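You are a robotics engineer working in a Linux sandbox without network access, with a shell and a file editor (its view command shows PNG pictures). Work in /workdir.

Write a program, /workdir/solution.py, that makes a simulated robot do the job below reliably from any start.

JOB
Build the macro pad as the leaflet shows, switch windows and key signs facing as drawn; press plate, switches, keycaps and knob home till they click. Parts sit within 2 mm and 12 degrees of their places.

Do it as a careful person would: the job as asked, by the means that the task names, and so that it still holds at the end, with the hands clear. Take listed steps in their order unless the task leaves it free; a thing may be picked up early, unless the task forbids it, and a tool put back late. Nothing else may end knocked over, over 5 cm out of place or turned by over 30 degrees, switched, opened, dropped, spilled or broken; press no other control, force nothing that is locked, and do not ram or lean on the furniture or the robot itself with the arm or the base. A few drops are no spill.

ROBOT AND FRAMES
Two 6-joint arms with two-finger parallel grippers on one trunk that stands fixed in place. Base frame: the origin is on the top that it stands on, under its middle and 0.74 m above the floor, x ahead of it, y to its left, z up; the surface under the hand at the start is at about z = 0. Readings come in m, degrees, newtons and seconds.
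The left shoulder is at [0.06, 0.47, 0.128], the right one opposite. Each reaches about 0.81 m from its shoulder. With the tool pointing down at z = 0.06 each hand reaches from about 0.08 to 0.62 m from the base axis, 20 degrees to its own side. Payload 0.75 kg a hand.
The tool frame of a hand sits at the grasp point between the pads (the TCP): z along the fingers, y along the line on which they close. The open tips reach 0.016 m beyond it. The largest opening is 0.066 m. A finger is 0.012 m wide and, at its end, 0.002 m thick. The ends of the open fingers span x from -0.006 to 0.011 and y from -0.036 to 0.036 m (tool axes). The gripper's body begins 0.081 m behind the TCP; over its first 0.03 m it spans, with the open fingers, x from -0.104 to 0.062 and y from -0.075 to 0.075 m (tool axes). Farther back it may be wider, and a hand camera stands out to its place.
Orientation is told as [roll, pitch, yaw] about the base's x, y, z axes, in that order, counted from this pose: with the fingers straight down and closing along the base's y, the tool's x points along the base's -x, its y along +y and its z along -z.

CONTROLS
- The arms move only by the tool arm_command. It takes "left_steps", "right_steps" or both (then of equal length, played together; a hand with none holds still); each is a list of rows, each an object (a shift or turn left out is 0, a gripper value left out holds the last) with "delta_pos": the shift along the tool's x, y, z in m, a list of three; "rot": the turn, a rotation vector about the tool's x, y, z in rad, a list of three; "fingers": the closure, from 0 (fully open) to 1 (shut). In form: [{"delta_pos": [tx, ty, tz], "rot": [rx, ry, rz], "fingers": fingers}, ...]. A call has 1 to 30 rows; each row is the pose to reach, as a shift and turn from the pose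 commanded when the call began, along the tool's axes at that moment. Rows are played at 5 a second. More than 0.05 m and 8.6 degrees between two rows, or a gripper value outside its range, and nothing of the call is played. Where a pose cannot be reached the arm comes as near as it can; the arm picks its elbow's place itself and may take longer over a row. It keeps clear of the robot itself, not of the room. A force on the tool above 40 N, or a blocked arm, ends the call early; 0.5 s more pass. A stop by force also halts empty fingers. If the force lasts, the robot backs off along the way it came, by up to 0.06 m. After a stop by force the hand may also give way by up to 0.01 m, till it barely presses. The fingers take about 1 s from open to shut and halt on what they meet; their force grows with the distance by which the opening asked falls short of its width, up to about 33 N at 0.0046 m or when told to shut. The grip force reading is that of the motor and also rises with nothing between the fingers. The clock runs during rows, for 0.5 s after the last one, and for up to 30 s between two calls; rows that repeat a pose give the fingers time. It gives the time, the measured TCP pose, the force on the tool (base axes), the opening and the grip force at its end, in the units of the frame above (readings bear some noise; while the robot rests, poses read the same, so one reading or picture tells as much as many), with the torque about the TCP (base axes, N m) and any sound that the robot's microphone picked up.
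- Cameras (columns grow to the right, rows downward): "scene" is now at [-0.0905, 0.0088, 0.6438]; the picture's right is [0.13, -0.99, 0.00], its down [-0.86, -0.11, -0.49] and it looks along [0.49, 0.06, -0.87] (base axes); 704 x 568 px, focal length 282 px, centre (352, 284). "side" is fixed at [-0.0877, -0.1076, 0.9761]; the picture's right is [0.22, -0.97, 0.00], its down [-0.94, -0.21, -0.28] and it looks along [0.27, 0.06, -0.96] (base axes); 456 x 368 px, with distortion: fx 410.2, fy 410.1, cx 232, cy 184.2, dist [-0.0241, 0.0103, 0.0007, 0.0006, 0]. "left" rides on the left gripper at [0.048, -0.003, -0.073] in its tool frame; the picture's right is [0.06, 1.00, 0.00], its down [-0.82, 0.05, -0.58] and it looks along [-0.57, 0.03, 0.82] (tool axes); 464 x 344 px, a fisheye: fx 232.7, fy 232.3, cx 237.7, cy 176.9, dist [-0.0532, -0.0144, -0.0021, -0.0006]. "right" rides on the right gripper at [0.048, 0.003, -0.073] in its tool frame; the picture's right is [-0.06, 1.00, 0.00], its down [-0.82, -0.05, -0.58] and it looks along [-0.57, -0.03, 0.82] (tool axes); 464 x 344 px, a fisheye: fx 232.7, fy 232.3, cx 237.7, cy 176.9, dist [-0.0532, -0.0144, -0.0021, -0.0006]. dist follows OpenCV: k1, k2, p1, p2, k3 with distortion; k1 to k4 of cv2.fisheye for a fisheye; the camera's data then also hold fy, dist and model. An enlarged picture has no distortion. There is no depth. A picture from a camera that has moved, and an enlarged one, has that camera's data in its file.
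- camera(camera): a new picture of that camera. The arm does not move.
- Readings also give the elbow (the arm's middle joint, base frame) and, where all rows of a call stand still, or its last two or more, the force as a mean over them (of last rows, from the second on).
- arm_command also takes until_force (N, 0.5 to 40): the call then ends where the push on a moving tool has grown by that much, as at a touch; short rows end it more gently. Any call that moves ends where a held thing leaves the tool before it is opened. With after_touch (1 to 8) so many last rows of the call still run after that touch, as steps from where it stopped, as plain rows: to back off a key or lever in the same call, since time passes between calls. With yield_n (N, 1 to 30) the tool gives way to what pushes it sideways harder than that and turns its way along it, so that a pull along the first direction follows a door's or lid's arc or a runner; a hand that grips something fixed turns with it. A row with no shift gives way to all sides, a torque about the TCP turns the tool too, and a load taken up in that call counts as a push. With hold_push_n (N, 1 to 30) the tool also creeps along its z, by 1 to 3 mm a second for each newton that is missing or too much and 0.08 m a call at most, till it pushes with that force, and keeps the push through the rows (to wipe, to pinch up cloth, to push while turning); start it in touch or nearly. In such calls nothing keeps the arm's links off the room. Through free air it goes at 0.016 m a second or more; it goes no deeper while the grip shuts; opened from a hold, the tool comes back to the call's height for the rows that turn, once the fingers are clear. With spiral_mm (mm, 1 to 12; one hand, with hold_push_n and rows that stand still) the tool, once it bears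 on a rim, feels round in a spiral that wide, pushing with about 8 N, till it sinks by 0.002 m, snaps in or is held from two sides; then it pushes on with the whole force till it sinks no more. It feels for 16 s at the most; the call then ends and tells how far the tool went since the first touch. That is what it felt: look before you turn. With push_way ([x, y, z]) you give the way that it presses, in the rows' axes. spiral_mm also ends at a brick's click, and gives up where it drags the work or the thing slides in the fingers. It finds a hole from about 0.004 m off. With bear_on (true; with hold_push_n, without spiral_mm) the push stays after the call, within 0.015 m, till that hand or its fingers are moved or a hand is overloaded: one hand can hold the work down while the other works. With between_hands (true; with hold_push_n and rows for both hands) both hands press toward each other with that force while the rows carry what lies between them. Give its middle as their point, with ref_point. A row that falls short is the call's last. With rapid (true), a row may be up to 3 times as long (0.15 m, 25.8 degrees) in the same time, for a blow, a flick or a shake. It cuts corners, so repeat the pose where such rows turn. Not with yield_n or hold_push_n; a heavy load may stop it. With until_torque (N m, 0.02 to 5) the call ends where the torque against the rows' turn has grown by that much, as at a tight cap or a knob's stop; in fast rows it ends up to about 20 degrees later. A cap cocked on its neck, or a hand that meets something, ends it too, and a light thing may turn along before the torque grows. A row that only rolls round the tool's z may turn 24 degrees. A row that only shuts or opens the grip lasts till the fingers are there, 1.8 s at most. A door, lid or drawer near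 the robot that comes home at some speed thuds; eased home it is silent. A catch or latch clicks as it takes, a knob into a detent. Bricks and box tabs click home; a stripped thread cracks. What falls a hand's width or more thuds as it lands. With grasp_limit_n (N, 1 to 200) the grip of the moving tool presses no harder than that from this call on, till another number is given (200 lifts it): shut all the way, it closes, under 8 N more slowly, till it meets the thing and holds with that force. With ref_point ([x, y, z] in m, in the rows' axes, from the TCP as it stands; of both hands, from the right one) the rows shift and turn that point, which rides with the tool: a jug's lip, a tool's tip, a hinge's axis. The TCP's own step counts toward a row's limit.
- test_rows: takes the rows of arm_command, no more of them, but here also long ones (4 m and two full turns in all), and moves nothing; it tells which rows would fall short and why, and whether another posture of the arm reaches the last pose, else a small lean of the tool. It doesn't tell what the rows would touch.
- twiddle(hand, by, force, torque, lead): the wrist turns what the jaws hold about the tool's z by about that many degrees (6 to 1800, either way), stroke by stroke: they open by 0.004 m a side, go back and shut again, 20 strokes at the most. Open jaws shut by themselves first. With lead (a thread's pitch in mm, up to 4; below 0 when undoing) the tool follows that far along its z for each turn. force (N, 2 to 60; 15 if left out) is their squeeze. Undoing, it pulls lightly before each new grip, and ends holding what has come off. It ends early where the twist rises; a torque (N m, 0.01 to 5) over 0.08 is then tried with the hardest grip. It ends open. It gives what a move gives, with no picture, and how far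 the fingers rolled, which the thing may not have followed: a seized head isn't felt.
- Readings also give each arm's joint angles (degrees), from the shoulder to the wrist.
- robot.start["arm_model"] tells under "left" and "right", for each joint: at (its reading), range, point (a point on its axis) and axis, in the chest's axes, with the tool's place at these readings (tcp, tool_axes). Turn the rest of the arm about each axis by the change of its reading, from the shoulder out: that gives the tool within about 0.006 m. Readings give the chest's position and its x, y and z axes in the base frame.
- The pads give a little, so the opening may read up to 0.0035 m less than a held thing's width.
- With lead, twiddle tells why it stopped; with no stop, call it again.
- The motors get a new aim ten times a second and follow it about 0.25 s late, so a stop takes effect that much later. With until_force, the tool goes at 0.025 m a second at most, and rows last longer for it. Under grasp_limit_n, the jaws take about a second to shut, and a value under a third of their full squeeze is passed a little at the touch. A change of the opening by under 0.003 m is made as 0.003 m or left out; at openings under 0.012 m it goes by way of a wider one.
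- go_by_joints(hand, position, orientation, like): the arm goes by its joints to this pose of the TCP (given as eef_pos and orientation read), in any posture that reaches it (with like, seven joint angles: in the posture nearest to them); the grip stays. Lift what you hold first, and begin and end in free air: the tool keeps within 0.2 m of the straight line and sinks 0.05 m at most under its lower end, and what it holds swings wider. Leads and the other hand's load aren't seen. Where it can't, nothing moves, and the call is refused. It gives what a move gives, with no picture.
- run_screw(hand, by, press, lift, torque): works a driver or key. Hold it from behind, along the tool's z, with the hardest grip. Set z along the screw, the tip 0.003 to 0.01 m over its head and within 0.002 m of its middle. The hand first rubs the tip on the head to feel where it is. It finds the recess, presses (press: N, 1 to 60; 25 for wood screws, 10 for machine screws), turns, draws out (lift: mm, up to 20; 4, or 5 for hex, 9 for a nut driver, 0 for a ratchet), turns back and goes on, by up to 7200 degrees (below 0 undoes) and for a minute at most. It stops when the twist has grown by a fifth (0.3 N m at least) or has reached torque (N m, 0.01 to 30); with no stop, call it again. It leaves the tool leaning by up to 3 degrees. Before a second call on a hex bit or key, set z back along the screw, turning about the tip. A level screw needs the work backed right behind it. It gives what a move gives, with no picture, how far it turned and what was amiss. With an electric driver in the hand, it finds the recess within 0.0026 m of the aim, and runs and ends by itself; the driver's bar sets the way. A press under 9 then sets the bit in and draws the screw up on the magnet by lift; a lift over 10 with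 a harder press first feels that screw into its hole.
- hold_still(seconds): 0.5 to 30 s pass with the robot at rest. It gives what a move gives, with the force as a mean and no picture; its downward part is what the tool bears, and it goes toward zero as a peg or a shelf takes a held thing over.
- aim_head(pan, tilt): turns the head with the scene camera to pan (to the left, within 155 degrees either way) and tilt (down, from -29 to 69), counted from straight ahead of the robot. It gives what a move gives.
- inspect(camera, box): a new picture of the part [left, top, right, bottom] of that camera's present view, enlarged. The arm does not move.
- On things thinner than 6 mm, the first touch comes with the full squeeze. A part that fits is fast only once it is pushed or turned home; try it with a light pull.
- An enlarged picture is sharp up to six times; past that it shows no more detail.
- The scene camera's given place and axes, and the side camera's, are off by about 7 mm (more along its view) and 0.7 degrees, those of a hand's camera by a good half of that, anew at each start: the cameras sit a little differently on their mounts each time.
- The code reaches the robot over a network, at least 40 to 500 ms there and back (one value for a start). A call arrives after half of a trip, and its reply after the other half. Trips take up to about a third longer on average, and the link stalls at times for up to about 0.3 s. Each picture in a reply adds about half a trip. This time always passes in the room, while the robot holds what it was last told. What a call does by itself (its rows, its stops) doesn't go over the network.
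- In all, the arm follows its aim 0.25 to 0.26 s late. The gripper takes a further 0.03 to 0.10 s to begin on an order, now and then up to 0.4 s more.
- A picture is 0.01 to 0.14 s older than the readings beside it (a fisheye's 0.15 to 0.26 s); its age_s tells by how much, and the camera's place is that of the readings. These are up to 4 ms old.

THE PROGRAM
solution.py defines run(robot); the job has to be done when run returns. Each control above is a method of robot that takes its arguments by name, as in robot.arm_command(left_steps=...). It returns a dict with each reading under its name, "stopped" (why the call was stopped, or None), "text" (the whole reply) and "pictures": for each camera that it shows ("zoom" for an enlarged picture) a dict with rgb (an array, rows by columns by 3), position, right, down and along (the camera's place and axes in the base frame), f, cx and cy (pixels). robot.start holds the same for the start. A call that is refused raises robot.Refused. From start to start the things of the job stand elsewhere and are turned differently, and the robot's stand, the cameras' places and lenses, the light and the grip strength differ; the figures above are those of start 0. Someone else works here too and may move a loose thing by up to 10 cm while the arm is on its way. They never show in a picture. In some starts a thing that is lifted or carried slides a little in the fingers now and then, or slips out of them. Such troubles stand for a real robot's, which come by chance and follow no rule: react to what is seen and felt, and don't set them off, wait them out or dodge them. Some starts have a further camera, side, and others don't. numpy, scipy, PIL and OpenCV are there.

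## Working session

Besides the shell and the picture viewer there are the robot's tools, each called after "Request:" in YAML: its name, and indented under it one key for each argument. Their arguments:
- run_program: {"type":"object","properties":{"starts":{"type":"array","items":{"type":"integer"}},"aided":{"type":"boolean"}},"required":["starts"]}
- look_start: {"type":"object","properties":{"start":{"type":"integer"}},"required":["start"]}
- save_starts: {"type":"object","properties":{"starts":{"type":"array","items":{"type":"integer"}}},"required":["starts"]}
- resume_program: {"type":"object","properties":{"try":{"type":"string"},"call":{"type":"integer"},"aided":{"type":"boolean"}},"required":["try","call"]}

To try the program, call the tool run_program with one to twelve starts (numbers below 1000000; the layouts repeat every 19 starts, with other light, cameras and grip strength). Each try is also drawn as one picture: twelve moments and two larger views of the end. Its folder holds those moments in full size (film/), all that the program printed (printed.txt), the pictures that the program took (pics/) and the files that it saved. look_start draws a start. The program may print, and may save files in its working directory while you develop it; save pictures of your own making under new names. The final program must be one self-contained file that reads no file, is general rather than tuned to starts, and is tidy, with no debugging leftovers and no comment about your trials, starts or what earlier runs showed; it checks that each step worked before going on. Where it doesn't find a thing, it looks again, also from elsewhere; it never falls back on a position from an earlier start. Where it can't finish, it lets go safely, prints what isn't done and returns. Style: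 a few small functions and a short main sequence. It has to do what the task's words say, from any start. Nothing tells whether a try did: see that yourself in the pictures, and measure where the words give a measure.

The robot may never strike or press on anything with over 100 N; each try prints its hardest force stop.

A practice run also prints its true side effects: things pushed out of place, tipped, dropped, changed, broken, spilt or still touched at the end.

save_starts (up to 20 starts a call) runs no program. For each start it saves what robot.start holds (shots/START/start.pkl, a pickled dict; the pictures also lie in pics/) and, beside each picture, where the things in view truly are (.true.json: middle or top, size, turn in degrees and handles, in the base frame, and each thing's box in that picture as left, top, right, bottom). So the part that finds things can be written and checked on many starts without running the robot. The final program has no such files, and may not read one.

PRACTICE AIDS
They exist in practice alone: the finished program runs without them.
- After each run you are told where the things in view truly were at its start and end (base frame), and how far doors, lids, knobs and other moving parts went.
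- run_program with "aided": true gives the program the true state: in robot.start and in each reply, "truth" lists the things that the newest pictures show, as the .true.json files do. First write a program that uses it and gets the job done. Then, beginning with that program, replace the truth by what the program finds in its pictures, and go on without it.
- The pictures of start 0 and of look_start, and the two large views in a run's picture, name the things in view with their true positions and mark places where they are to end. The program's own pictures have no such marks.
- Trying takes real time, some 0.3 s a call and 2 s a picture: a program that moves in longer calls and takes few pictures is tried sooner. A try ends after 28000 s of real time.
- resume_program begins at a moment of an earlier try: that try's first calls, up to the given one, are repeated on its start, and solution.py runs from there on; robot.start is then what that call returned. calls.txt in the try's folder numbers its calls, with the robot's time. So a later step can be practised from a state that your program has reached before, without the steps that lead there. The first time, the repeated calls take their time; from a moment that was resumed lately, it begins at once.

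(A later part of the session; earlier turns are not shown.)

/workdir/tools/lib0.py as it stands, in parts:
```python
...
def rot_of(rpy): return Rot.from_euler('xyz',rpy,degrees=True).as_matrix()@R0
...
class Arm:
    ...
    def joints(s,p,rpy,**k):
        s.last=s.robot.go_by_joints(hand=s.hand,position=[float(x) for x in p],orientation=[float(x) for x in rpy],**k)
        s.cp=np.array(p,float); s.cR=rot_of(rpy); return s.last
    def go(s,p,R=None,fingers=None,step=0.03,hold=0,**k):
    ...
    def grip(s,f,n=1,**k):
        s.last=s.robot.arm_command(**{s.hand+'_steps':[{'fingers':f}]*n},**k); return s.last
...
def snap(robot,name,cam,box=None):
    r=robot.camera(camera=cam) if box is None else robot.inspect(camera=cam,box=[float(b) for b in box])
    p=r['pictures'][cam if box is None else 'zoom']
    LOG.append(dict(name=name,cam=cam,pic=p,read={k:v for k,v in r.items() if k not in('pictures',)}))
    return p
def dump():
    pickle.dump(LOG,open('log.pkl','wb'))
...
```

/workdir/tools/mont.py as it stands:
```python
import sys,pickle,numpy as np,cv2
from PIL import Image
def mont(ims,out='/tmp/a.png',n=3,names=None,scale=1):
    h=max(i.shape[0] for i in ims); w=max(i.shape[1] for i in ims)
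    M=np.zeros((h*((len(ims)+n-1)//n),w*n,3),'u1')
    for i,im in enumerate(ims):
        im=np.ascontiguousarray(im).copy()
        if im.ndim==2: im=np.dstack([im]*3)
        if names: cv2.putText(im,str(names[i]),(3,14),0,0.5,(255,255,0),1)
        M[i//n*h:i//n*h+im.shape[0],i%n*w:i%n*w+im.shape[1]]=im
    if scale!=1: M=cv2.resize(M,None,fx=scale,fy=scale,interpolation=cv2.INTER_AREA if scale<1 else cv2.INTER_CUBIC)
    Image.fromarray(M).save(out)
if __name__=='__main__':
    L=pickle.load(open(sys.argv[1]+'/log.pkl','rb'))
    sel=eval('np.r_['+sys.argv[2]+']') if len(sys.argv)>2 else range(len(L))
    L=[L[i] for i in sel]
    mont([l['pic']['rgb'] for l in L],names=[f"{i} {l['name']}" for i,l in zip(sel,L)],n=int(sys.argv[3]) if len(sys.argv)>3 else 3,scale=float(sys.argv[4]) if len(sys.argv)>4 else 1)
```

View /tmp/a.png

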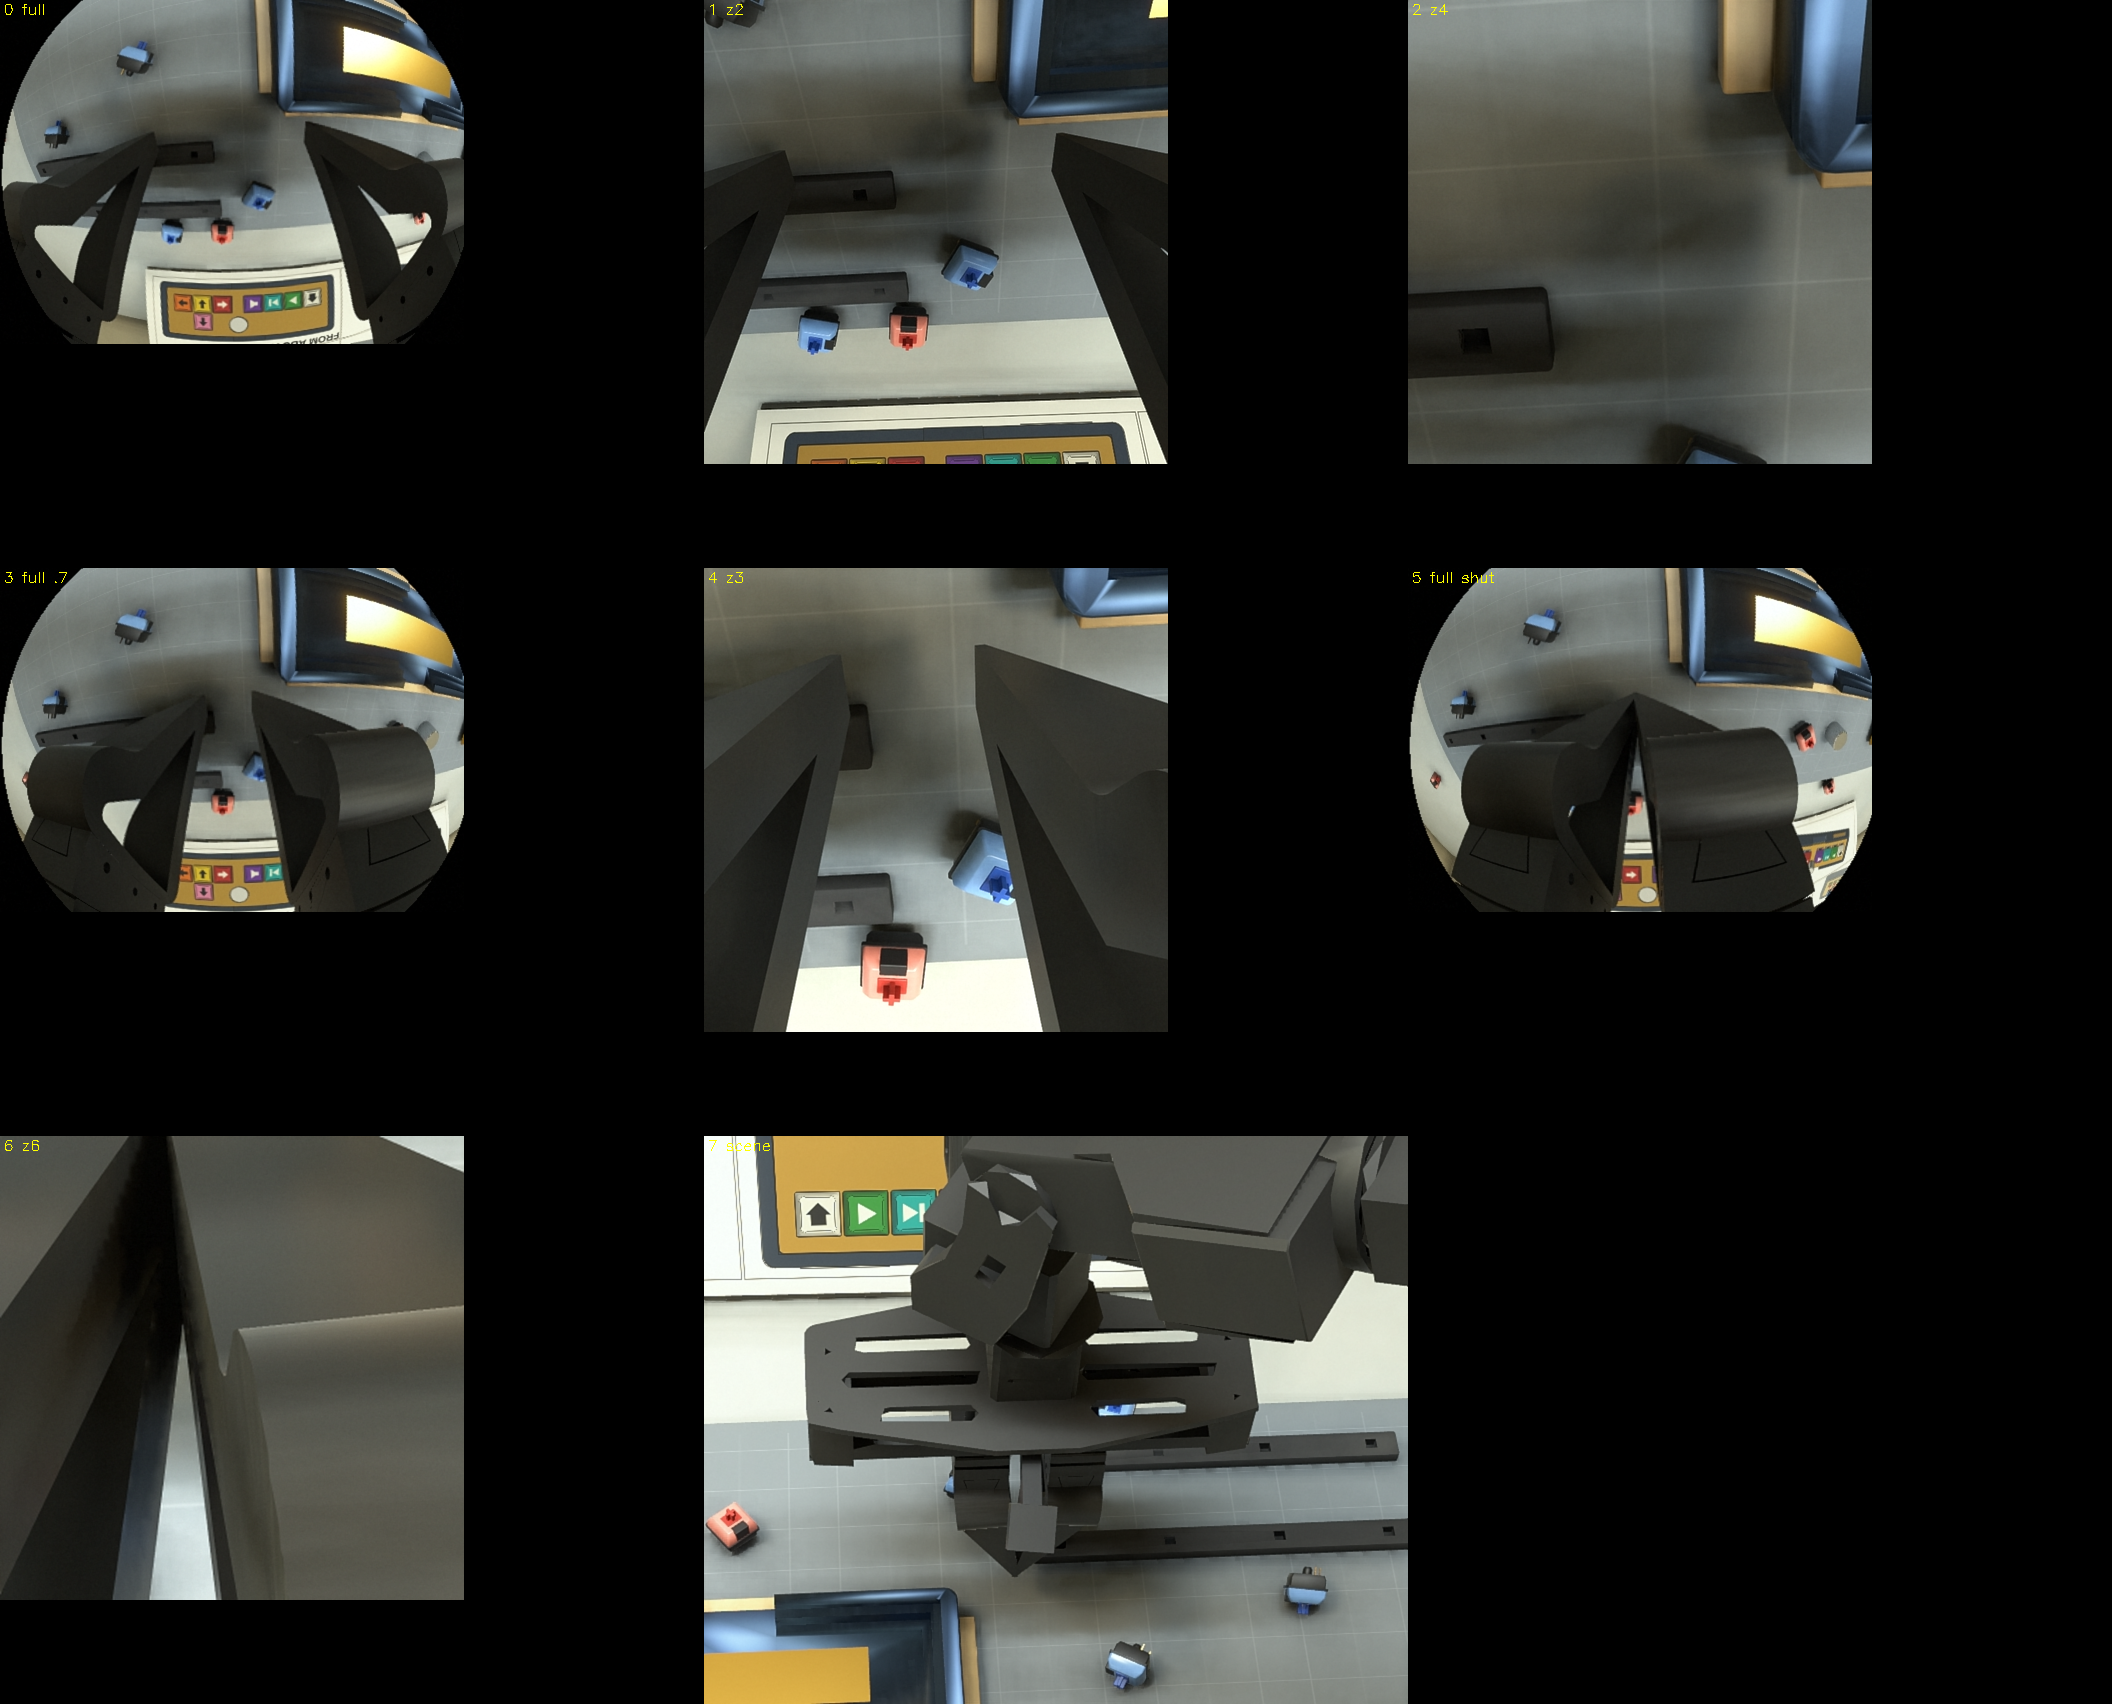

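```bash
cd /workdir; cat >> tools/lib0.py <<'E'
def proj(p,X):
    d=np.atleast_2d(X)-p['position']; x=d@p['right']; y=d@p['down']; z=d@p['along']
    if p.get('model')=='fisheye':
        r=np.hypot(x,y); t=np.arctan2(r,z); k=p['dist']; td=t*(1+k[0]*t**2+k[1]*t**4+k[2]*t**6+k[3]*t**8)
        return np.stack([p['f']*td*x/r+p['cx'],p['fy']*td*y/r+p['cy']],-1)
    return np.stack([p['f']*x/z+p['cx'],p['f']*y/z+p['cy']],-1)
def zbox(u,v,w): return [u-w/2,v-w/2,u+w/2,v+w/2]
def handpic(robot,arm):
    p=dict(robot.start['pictures'][arm.hand]); s=robot.start
    Ra=rot_of(s[arm.hand+'_orientation']); pa=np.array(s[arm.hand+'_eef_pos'])
    M=arm.R@Ra.T
    p['position']=M@(p['position']-pa)+arm.p
    for k in('right','down','along'): p[k]=M@p[k]
    return p
def lookat(robot,arm,name,X,w):
    u,v=proj(handpic(robot,arm),X)[0]
    return snap(robot,name,arm.hand,zbox(u,v,w))
E
cat > /tmp/e.py <<'E'
def run(robot):
    L=Arm(robot,'left'); R=Arm(robot,'right')
    L.joints([0.30,0.45,0.25],[0,0,0])
    def truth():
        return robot.camera(camera='scene')['truth']
    R.joints([0.30,-0.3,0.12],[0,0,0])
    def views(name,X,vs,w=90):
        X=np.array(X)
        for rpy in vs:
            Rm=rot_of(rpy)
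            p=X-Rm[:,2]*0.035+Rm[:,0]*0.02; p[2]=max(p[2],0.06)
            R.go(R.cp+[0,0,0.03]); R.joints(p+[0,0,0.05],rpy); R.go(p)
            lookat(robot,R,f'{name} {rpy}',X,w)
    views('red105',[0.405,-0.308,0.008],[[0,0,0],[0,35,0],[0,0,90],[0,0,-90],[0,-25,0],[0,0,45]])
    views('blue123',[0.321,-0.172,0.017],[[0,0,0],[0,35,0],[0,0,90],[0,0,-90],[0,0,150]])
    views('redup',[0.41,-0.068,0.019],[[0,0,-8],[0,35,-8],[0,0,82],[0,-25,-8]])
    views('green180',[0.17,-0.143,0.006],[[0,0,100],[0,35,100],[0,-25,100]])
    views('yellow',[0.21,-0.19,0.016],[[0,0,110],[0,35,110],[0,-25,110]])
    dump()
E
cat tools/lib0.py /tmp/e.py > solution.py
```

```text
(no output)
```

Request:
run_program:
  starts: [1]
  aided: true

```text
start 1: the program crashed; ended at 60 s after 52 calls; force stops 0; side effects: none; picture: runs/005_start1/film.png
truly, at the start (base frame, m): green circuit board middle [0.178, 0.251, 0.02], turned -161.0 degrees; brass switch plate middle [0.35, 0.245, 0.018], turned -90.0 degrees; red pad switch middle [0.361, 0.052, 0.019], turned -53.0 degrees; red pad switch middle [0.434, 0.133, 0.009], turned -47.0 degrees; red pad switch middle [0.41, -0.068, 0.019], turned -98.0 degrees; red pad switch middle [0.405, -0.308, 0.008], turned 7.0 degrees; blue pad switch middle [0.41, -0.105, 0.019], turned 162.0 degrees; blue pad switch middle [0.334, -0.063, 0.019], turned 62.0 degrees; blue pad switch middle [0.378, -0.043, 0.019], turned 152.0 degrees; blue pad switch middle [0.321, -0.172, 0.017], turned -10.0 degrees; white pad keycap middle [0.222, 0.097, 0.016], turned -90.0 degrees; green pad keycap middle [0.17, -0.143, 0.006], turned -78.0 degrees; teal pad keycap middle [0.162, -0.286, 0.006], turned -145.0 degrees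; purple pad keycap middle [0.122, -0.094, 0.006], turned -178.0 degrees; red pad keycap middle [0.301, -0.298, 0.006], turned -131.0 degrees; yellow pad keycap middle [0.21, -0.19, 0.016], turned -159.0 degrees
truly, at the end (base frame, m): green circuit board middle [0.178, 0.251, 0.02], turned -161.0 degrees; brass switch plate middle [0.35, 0.245, 0.018], turned -90.0 degrees; red pad switch middle [0.361, 0.052, 0.019], turned -53.0 degrees; red pad switch middle [0.434, 0.133, 0.009], turned -47.0 degrees; red pad switch middle [0.41, -0.068, 0.019], turned -98.0 degrees; red pad switch middle [0.405, -0.308, 0.008], turned 7.0 degrees; blue pad switch middle [0.41, -0.105, 0.019], turned 162.0 degrees; blue pad switch middle [0.334, -0.063, 0.019], turned 62.0 degrees; blue pad switch middle [0.378, -0.043, 0.019], turned 152.0 degrees; blue pad switch middle [0.321, -0.172, 0.017], turned -10.0 degrees; white pad keycap middle [0.222, 0.097, 0.016], turned -90.0 degrees; green pad keycap middle [0.17, -0.143, 0.006], turned -78.0 degrees; teal pad keycap middle [0.162, -0.286, 0.006], turned -145.0 degrees; purple pad keycap middle [0.122, -0.094, 0.006], turned -178.0 degrees; red pad keycap middle [0.301, -0.298, 0.006], turned -131.0 degrees; yellow pad keycap middle [0.21, -0.19, 0.016], turned -159.0 degrees
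Traceback (most recent call last):
  File "solution.py", line 70, in run
    views('redup',[0.41,-0.068,0.019],[[0,0,-8],[0,35,-8],[0,0,82],[0,-25,-8]])
    ~~~~~^^^^^^^^^^^^^^^^^^^^^^^^^^^^^^^^^^^^^^^^^^^^^^^^^^^^^^^^^^^^^^^^^^^^^^
  File "solution.py", line 66, in views
    R.go(R.cp+[0,0,0.03]); R.joints(p+[0,0,0.05],rpy); R.go(p)
                           ~~~~~~~~^^^^^^^^^^^^^^^^^^
  File "solution.py", line 15, in joints
    s.last=s.robot.go_by_joints(hand=s.hand,position=[float(x) for x in p],orientation=[float(x) for x in rpy],**k)
           ~~~~~~~~~~~~~~~~~~~~^^^^^^^^^^^^^^^^^^^^^^^^^^^^^^^^^^^^^^^^^^^^^^^^^^^^^^^^^^^^^^^^^^^^^^^^^^^^^^^^^^^^
Refused: it found no way there; nothing moved
```

```bash
cd /workdir; python3 - <<'E'
s=open('/tmp/e.py').read()
s=s.replace("""            R.go(R.cp+[0,0,0.03]); R.joints(p+[0,0,0.05],rpy); R.go(p)
""","""            R.go(R.cp+[0,0,0.03])
            try: R.joints(p+[0,0,0.05],rpy)
            except robot.Refused as e: print(name,rpy,e); continue
            R.go(p)
""")
open('/tmp/e.py','w').write(s)
E
cat tools/lib0.py /tmp/e.py > solution.py
```

```text
(no output)
```

Request:
run_program:
  starts: [1]

```text
start 1: the program ran to its end; ended at 94 s after 84 calls; force stops 0; side effects: none; picture: runs/006_start1/film.png
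truly, at the start (base frame, m): green circuit board middle [0.178, 0.251, 0.02], turned -161.0 degrees; brass switch plate middle [0.35, 0.245, 0.018], turned -90.0 degrees; red pad switch middle [0.361, 0.052, 0.019], turned -53.0 degrees; red pad switch middle [0.434, 0.133, 0.009], turned -47.0 degrees; red pad switch middle [0.41, -0.068, 0.019], turned -98.0 degrees; red pad switch middle [0.405, -0.308, 0.008], turned 7.0 degrees; blue pad switch middle [0.41, -0.105, 0.019], turned 162.0 degrees; blue pad switch middle [0.334, -0.063, 0.019], turned 62.0 degrees; blue pad switch middle [0.378, -0.043, 0.019], turned 152.0 degrees; blue pad switch middle [0.321, -0.172, 0.017], turned -10.0 degrees; white pad keycap middle [0.222, 0.097, 0.016], turned -90.0 degrees; green pad keycap middle [0.17, -0.143, 0.006], turned -78.0 degrees; teal pad keycap middle [0.162, -0.286, 0.006], turned -145.0 degrees; purple pad keycap middle [0.122, -0.094, 0.006], turned -178.0 degrees; red pad keycap middle [0.301, -0.298, 0.006], turned -131.0 degrees; yellow pad keycap middle [0.21, -0.19, 0.016], turned -159.0 degrees
truly, at the end (base frame, m): green circuit board middle [0.178, 0.251, 0.02], turned -161.0 degrees; brass switch plate middle [0.35, 0.245, 0.018], turned -90.0 degrees; red pad switch middle [0.361, 0.052, 0.019], turned -53.0 degrees; red pad switch middle [0.434, 0.133, 0.009], turned -47.0 degrees; red pad switch middle [0.41, -0.068, 0.019], turned -98.0 degrees; red pad switch middle [0.405, -0.308, 0.008], turned 7.0 degrees; blue pad switch middle [0.41, -0.105, 0.019], turned 162.0 degrees; blue pad switch middle [0.334, -0.063, 0.019], turned 62.0 degrees; blue pad switch middle [0.378, -0.043, 0.019], turned 152.0 degrees; blue pad switch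 middle [0.321, -0.172, 0.017], turned -10.0 degrees; white pad keycap middle [0.222, 0.097, 0.016], turned -90.0 degrees; green pad keycap middle [0.17, -0.143, 0.006], turned -78.0 degrees; teal pad keycap middle [0.162, -0.286, 0.006], turned -145.0 degrees; purple pad keycap middle [0.122, -0.094, 0.006], turned -178.0 degrees; red pad keycap middle [0.301, -0.298, 0.006], turned -131.0 degrees; yellow pad keycap middle [0.21, -0.19, 0.016], turned -159.0 degrees
redup [0, 35, -8] it found no way there; nothing moved
```

```bash
cd /workdir; cat runs/006_start1/printed.txt; python3 tools/mont.py runs/006_start1 0:12 4
```

```text
redup [0, 35, -8] it found no way there; nothing moved
```

View /tmp/a.png

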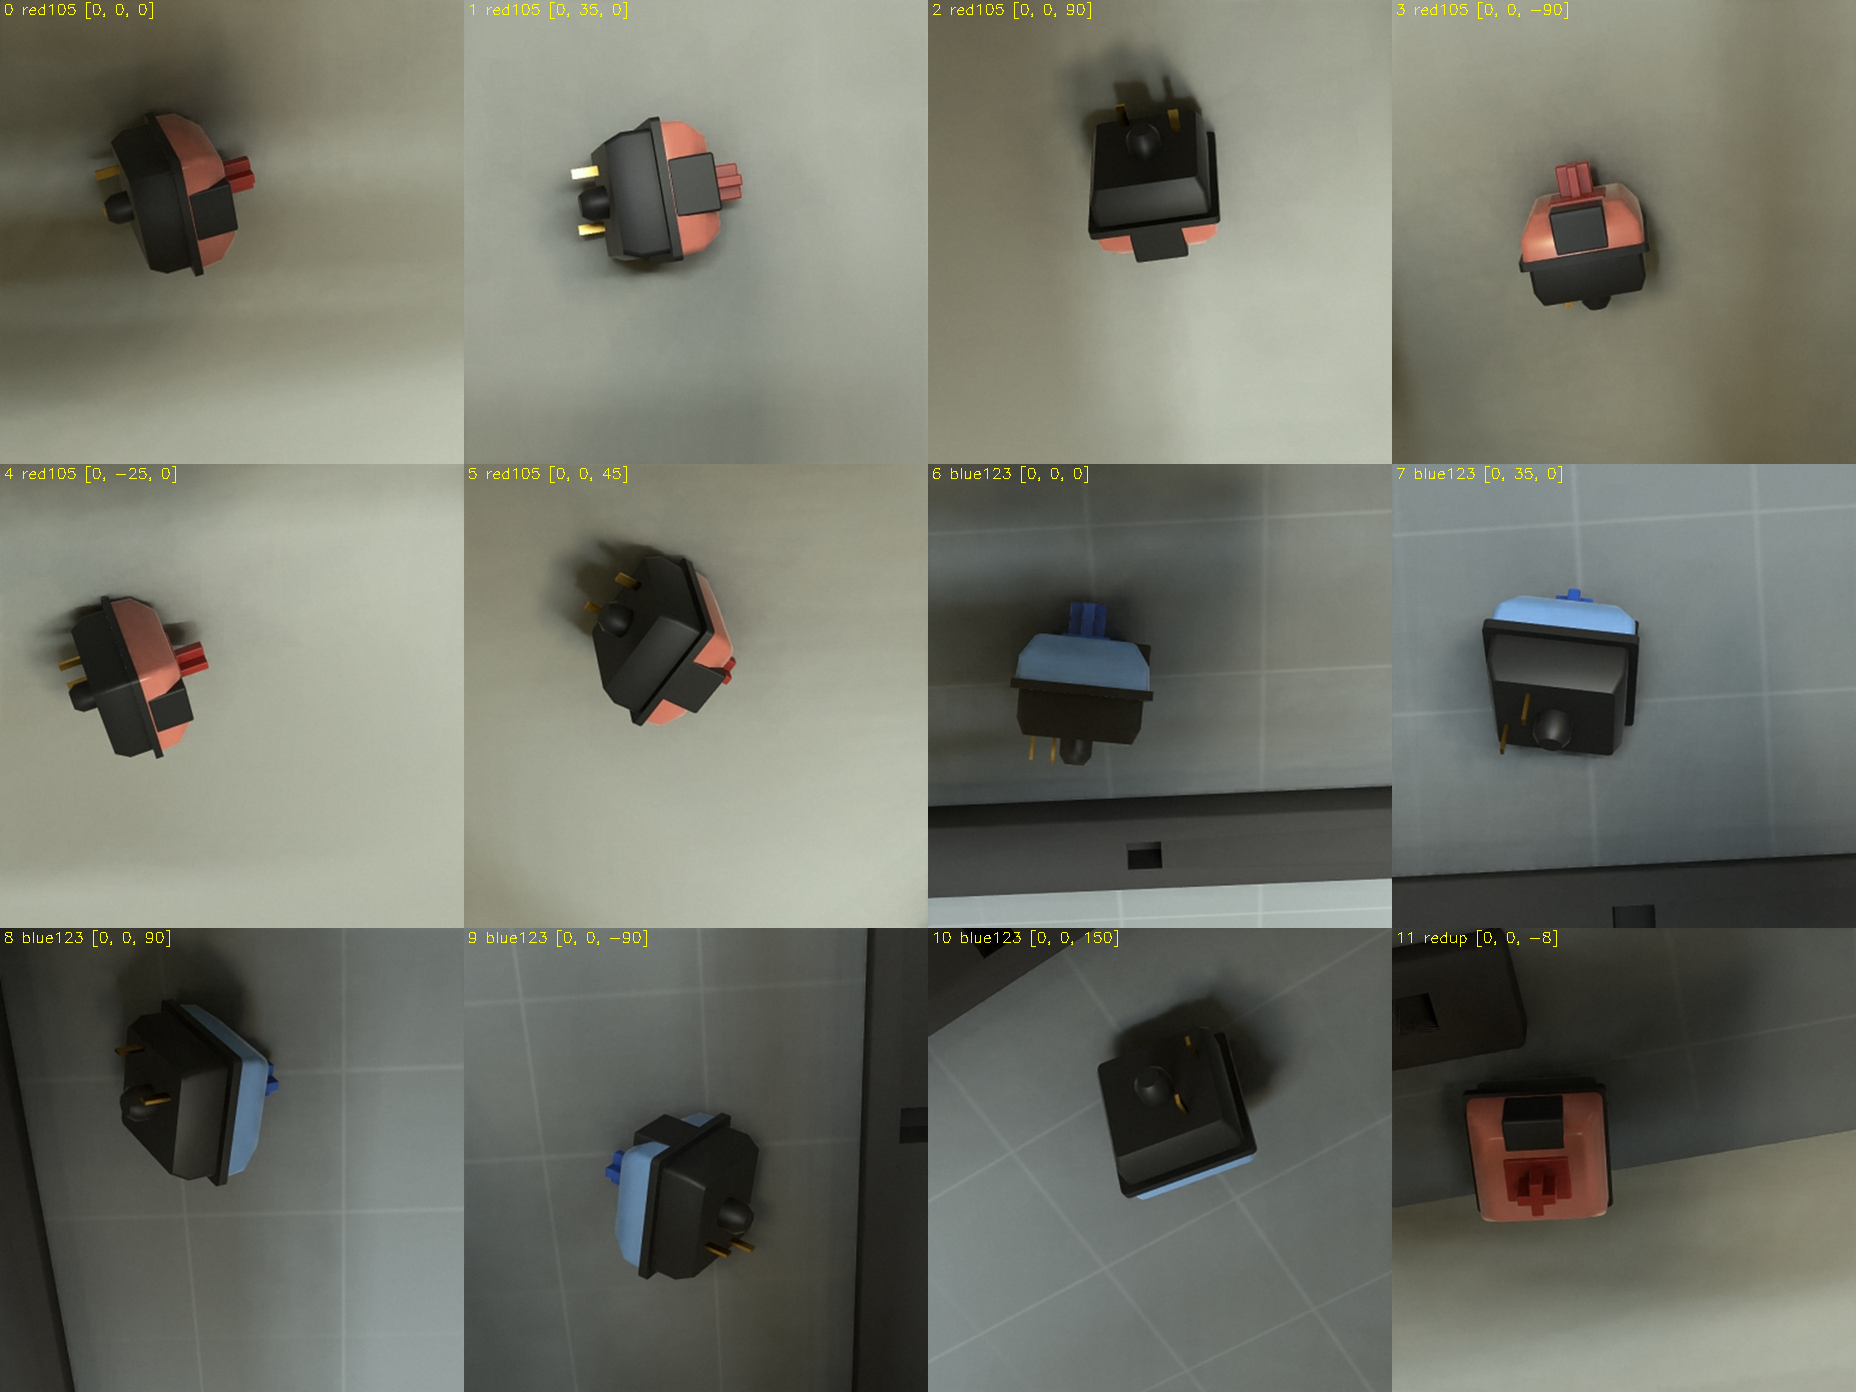

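```bash
cd /workdir; python3 tools/mont.py runs/006_start1 12:20 4
```

```text
(no output)
```

View /tmp/a.png

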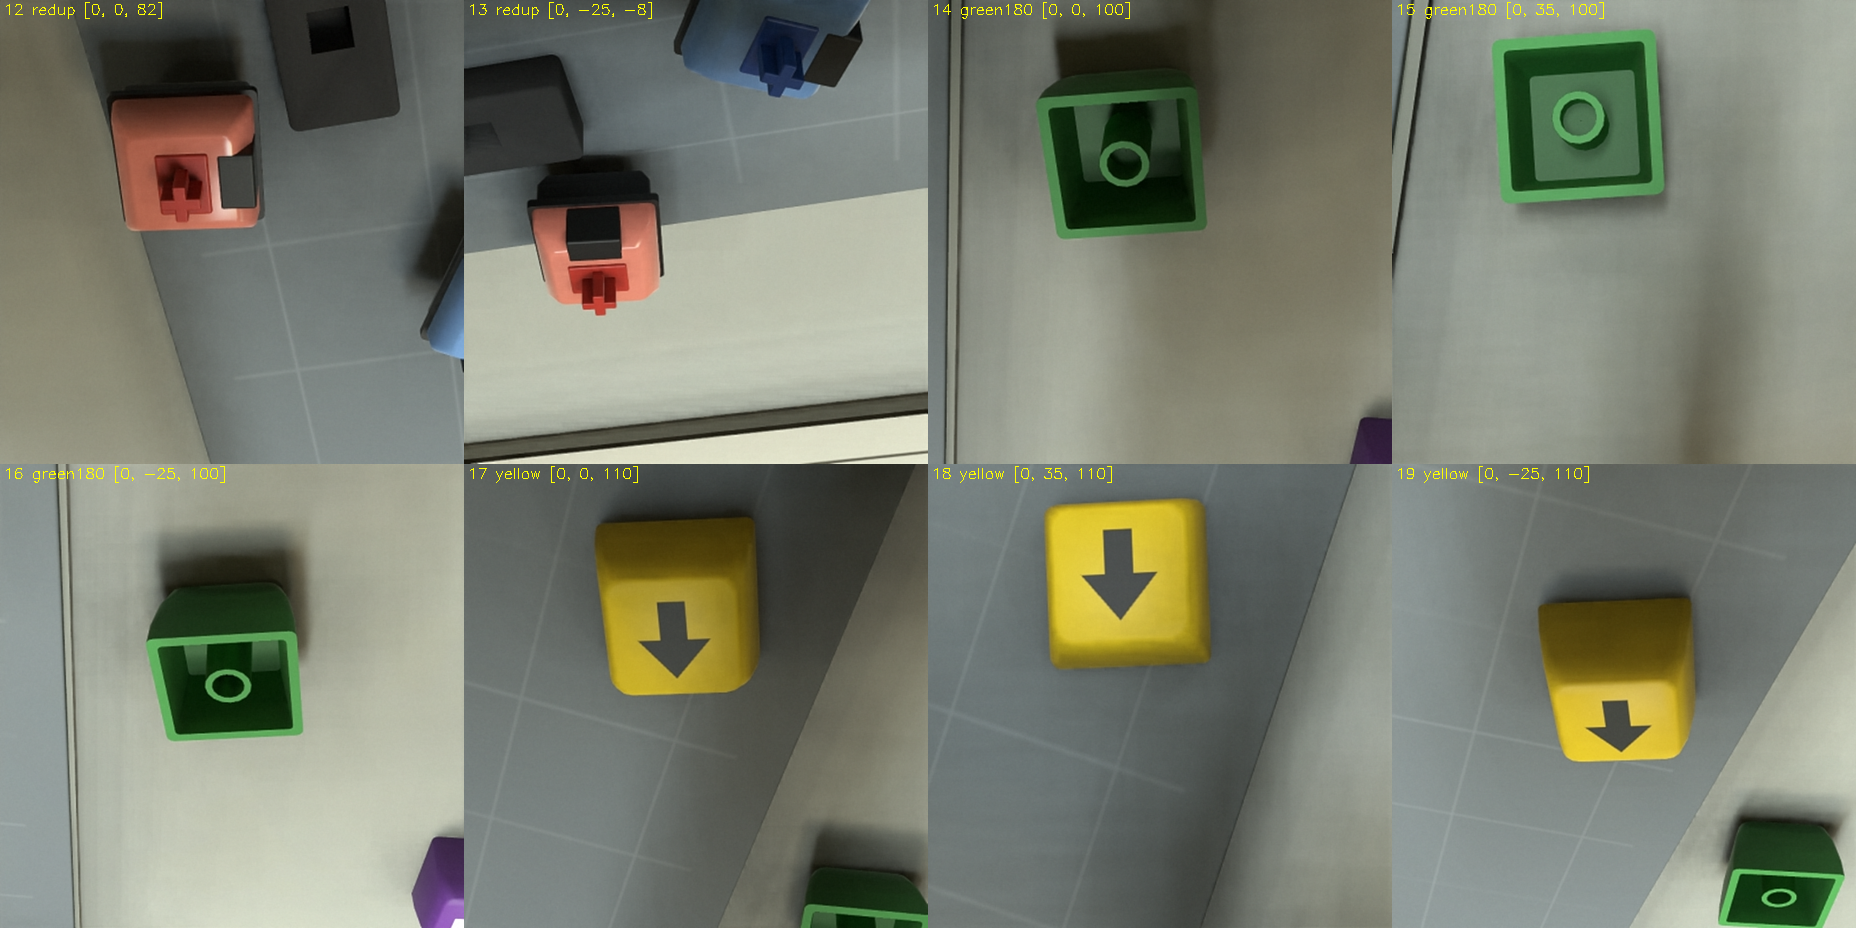

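```bash
cd /workdir; cat > /tmp/e.py <<'E'
def run(robot):
    L=Arm(robot,'left'); R=Arm(robot,'right')
    R.joints([0.30,-0.35,0.2],[0,0,0])
    def views(A,name,X,vs,w=90,d=0.035,pts=[(0,0,0)]):
        X=np.array(X)
        for rpy in vs:
            Rm=rot_of(rpy)
            p=X-Rm[:,2]*d+Rm[:,0]*(0.02+(d-0.035)*0.6); p[2]=max(p[2],0.07)
            A.go(A.cp+[0,0,0.03])
            try: A.joints(p+[0,0,0.05],rpy)
            except robot.Refused as e: print(name,rpy,e); continue
            A.go(p)
            snap(robot,name+' full',A.hand)
            for q in pts: lookat(robot,A,f'{name} {rpy}',X+q,w)
    views(L,'case',[0.29,0.05,0.02],[[0,25,0],[0,0,0],[0,0,-90]],w=150,d=0.06,pts=[(0,0.05,0),(0,-0.05,0)])
    views(L,'plate',[0.35,0.245,0.018],[[0,30,0],[0,-20,0]],w=150,d=0.06,pts=[(0,0.04,0),(0,-0.04,0)])
    views(L,'pcb',[0.178,0.251,0.02],[[0,35,-71],[0,-20,-71]],w=150,d=0.06,pts=[(0.04,0.013,0),(-0.04,-0.013,0)])
    views(L,'knob',[0.365,0.092,0.018],[[0,0,0],[0,-25,0]])
    L.joints([0.25,0.10,0.16],[0,-55,-90])
    R.joints([0.25,-0.0,0.19],[0,0,90]); R.grip(0.7)
    lookat(robot,L,'finger',R.p+[0,0,0.025],150)
    R.grip(1.0)
    lookat(robot,L,'finger',R.p+[0,0,-0.005],60)
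    R.joints([0.25,-0.0,0.19],[0,0,0]); R.grip(0.7)
    lookat(robot,L,'finger',R.p+[0,0,0.025],150)
    lookat(robot,L,'finger',R.p+[0,0,0.06],300)
    dump()
E
cat tools/lib0.py /tmp/e.py > solution.py
```

```text
(no output)
```

Request:
run_program:
  starts: [1]

```text
start 1: the program crashed; ended at 56 s after 63 calls; force stops 0; side effects: none; picture: runs/007_start1/film.png
truly, at the start (base frame, m): green circuit board middle [0.178, 0.251, 0.02], turned -161.0 degrees; brass switch plate middle [0.35, 0.245, 0.018], turned -90.0 degrees; red pad switch middle [0.361, 0.052, 0.019], turned -53.0 degrees; red pad switch middle [0.434, 0.133, 0.009], turned -47.0 degrees; red pad switch middle [0.41, -0.068, 0.019], turned -98.0 degrees; red pad switch middle [0.405, -0.308, 0.008], turned 7.0 degrees; blue pad switch middle [0.41, -0.105, 0.019], turned 162.0 degrees; blue pad switch middle [0.334, -0.063, 0.019], turned 62.0 degrees; blue pad switch middle [0.378, -0.043, 0.019], turned 152.0 degrees; blue pad switch middle [0.321, -0.172, 0.017], turned -10.0 degrees; white pad keycap middle [0.222, 0.097, 0.016], turned -90.0 degrees; green pad keycap middle [0.17, -0.143, 0.006], turned -78.0 degrees; teal pad keycap middle [0.162, -0.286, 0.006], turned -145.0 degrees; purple pad keycap middle [0.122, -0.094, 0.006], turned -178.0 degrees; red pad keycap middle [0.301, -0.298, 0.006], turned -131.0 degrees; yellow pad keycap middle [0.21, -0.19, 0.016], turned -159.0 degrees
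truly, at the end (base frame, m): green circuit board middle [0.178, 0.251, 0.02], turned -161.0 degrees; brass switch plate middle [0.35, 0.245, 0.018], turned -90.0 degrees; red pad switch middle [0.361, 0.052, 0.019], turned -53.0 degrees; red pad switch middle [0.434, 0.133, 0.009], turned -47.0 degrees; red pad switch middle [0.41, -0.068, 0.019], turned -98.0 degrees; red pad switch middle [0.405, -0.308, 0.008], turned 7.0 degrees; blue pad switch middle [0.41, -0.105, 0.019], turned 162.0 degrees; blue pad switch middle [0.334, -0.063, 0.019], turned 62.0 degrees; blue pad switch middle [0.378, -0.043, 0.019], turned 152.0 degrees; blue pad switch middle [0.321, -0.172, 0.017], turned -10.0 degrees; white pad keycap middle [0.222, 0.097, 0.016], turned -90.0 degrees; green pad keycap middle [0.17, -0.143, 0.006], turned -78.0 degrees; teal pad keycap middle [0.162, -0.286, 0.006], turned -145.0 degrees; purple pad keycap middle [0.122, -0.094, 0.006], turned -178.0 degrees; red pad keycap middle [0.301, -0.298, 0.006], turned -131.0 degrees; yellow pad keycap middle [0.21, -0.19, 0.016], turned -159.0 degrees
Traceback (most recent call last):
  File "solution.py", line 80, in run
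    lookat(robot,L,'finger',R.p+[0,0,0.06],300)
    ~~~~~~^^^^^^^^^^^^^^^^^^^^^^^^^^^^^^^^^^^^^
  File "solution.py", line 54, in lookat
    return snap(robot,name,arm.hand,zbox(u,v,w))
  File "solution.py", line 30, in snap
    r=robot.camera(camera=cam) if box is None else robot.inspect(camera=cam,box=[float(b) for b in box])
                                                   ~~~~~~~~~~~~~^^^^^^^^^^^^^^^^^^^^^^^^^^^^^^^^^^^^^^^^
Refused: 430.4028314285199 is not a number from 0 to 344
```

```bash
cd /workdir; cat runs/007_start1/printed.txt; python3 tools/mont.py runs/007_start1 1,2,4,5,7,8,10,11,13,14,16,17 4
```

```text
Traceback (most recent call last):
  File "solution.py", line 80, in run
    lookat(robot,L,'finger',R.p+[0,0,0.06],300)
    ~~~~~~^^^^^^^^^^^^^^^^^^^^^^^^^^^^^^^^^^^^^
  File "solution.py", line 54, in lookat
    return snap(robot,name,arm.hand,zbox(u,v,w))
  File "solution.py", line 30, in snap
    r=robot.camera(camera=cam) if box is None else robot.inspect(camera=cam,box=[float(b) for b in box])
                                                   ~~~~~~~~~~~~~^^^^^^^^^^^^^^^^^^^^^^^^^^^^^^^^^^^^^^^^
Refused: 430.4028314285199 is not a number from 0 to 344Traceback (most recent call last):
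  File "/workdir/tools/mont.py", line 14, in <module>
    L=pickle.load(open(sys.argv[1]+'/log.pkl','rb'))
                  ~~~~^^^^^^^^^^^^^^^^^^^^^^^^^^^^^
FileNotFoundError: [Errno 2] No such file or directory: 'runs/007_start1/log.pkl'
```

View /tmp/a.png

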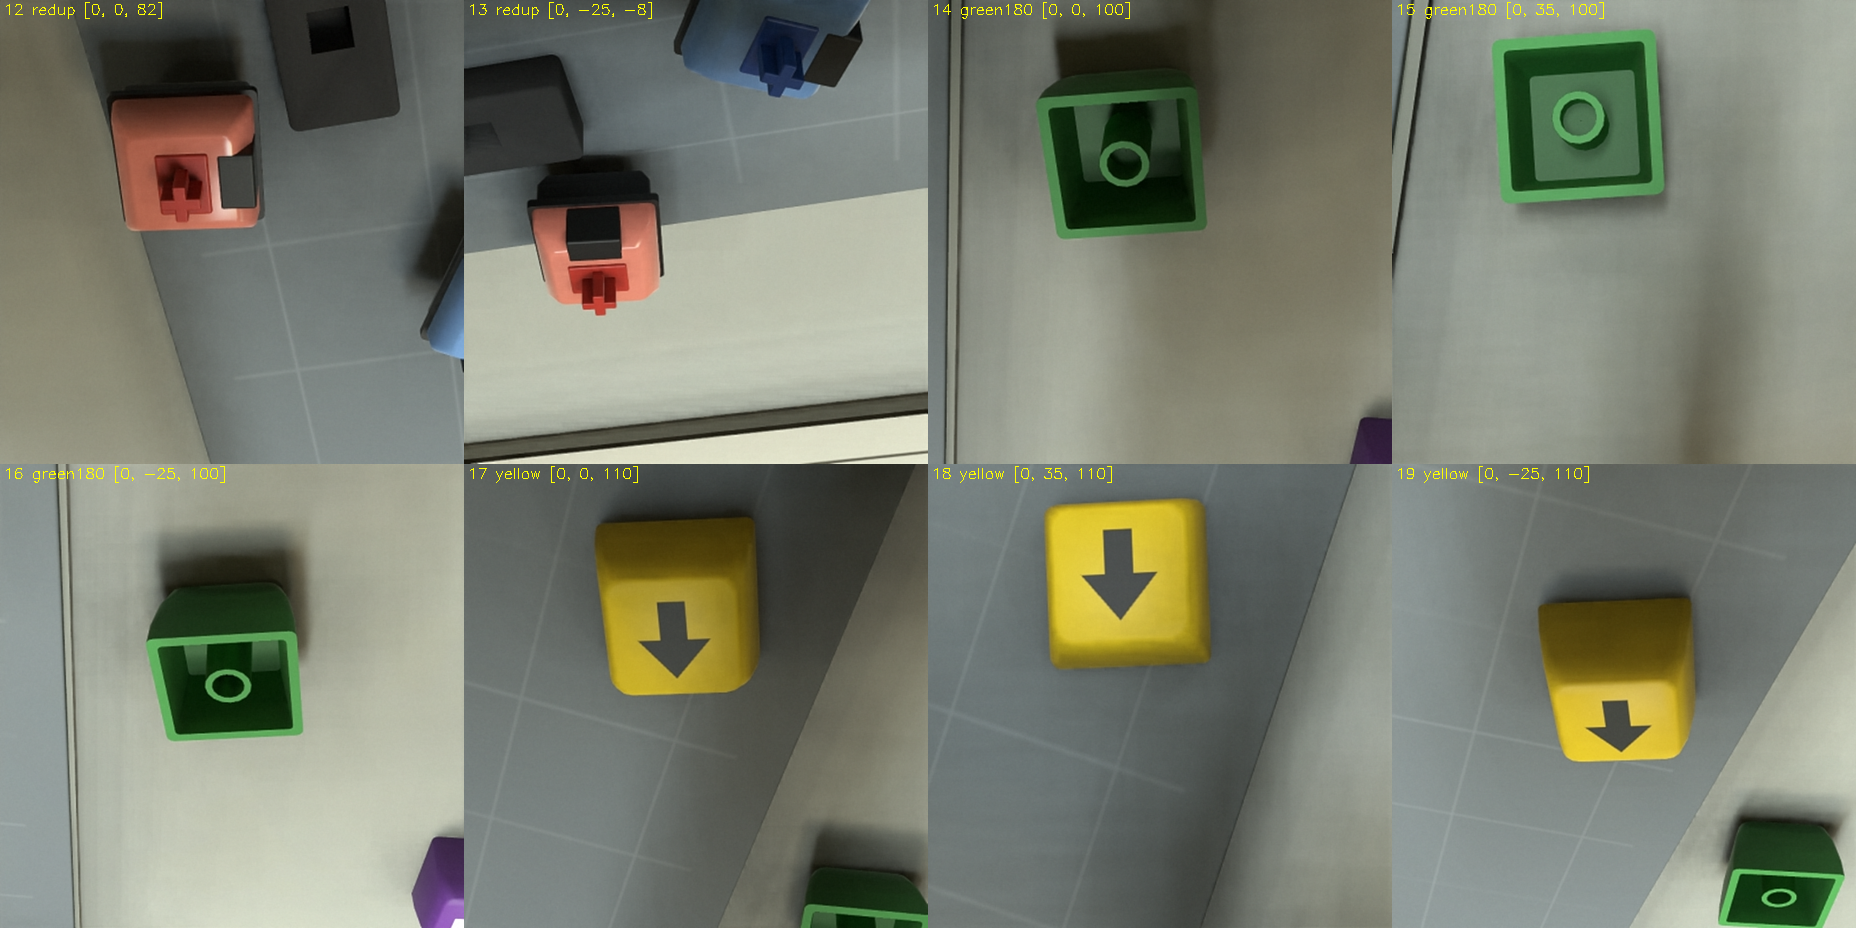

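```bash
cd /workdir; cat >> tools/mont.py <<'E'
E
cat > tools/pics.py <<'E'
import sys,glob,json,numpy as np
from PIL import Image
sys.path.insert(0,'/workdir/tools')
from mont import mont
def load(f):
    p=json.load(open(f[:-4]+'.json'))
    for k in('position','right','down','along','dist'):
        if k in p:p[k]=np.array(p[k])
    p['rgb']=np.array(Image.open(f).convert('RGB')); p['file']=f
    return p
def pic(run,n):
    return load([f for f in sorted(glob.glob(f'/workdir/runs/{run:03d}_*/pics/{n:03d}_*.png'))][0])
if __name__=='__main__':
    run=int(sys.argv[1]); sel=eval('np.r_['+sys.argv[2]+']')
    fs=[f for n in sel for f in sorted(glob.glob(f'/workdir/runs/{run:03d}_*/pics/{n:03d}_*.png'))]
    mont([load(f)['rgb'] for f in fs],names=[f.split('/')[-1] for f in fs],n=int(sys.argv[3]) if len(sys.argv)>3 else 4,scale=float(sys.argv[4]) if len(sys.argv)>4 else 1)
E
ls runs/007_start1/pics/*.png | xargs -n1 basename | tr '\n' ' '; python3 tools/pics.py 7 6,7,12,13,18,19,24,25,30,31,36,37
```

```text
000_left.png 000_right.png 000_scene.png 000_side.png 006_left.png 007_zoom.png 008_zoom.png 012_left.png 013_zoom.png 014_zoom.png 019_left.png 020_zoom.png 021_zoom.png 026_left.png 027_zoom.png 028_zoom.png 033_left.png 034_zoom.png 035_zoom.png 040_left.png 041_zoom.png 042_zoom.png 047_left.png 048_zoom.png 049_zoom.png 054_left.png 055_zoom.png 059_left.png 060_zoom.png 065_zoom.png 067_zoom.png 071_zoom.png 
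```

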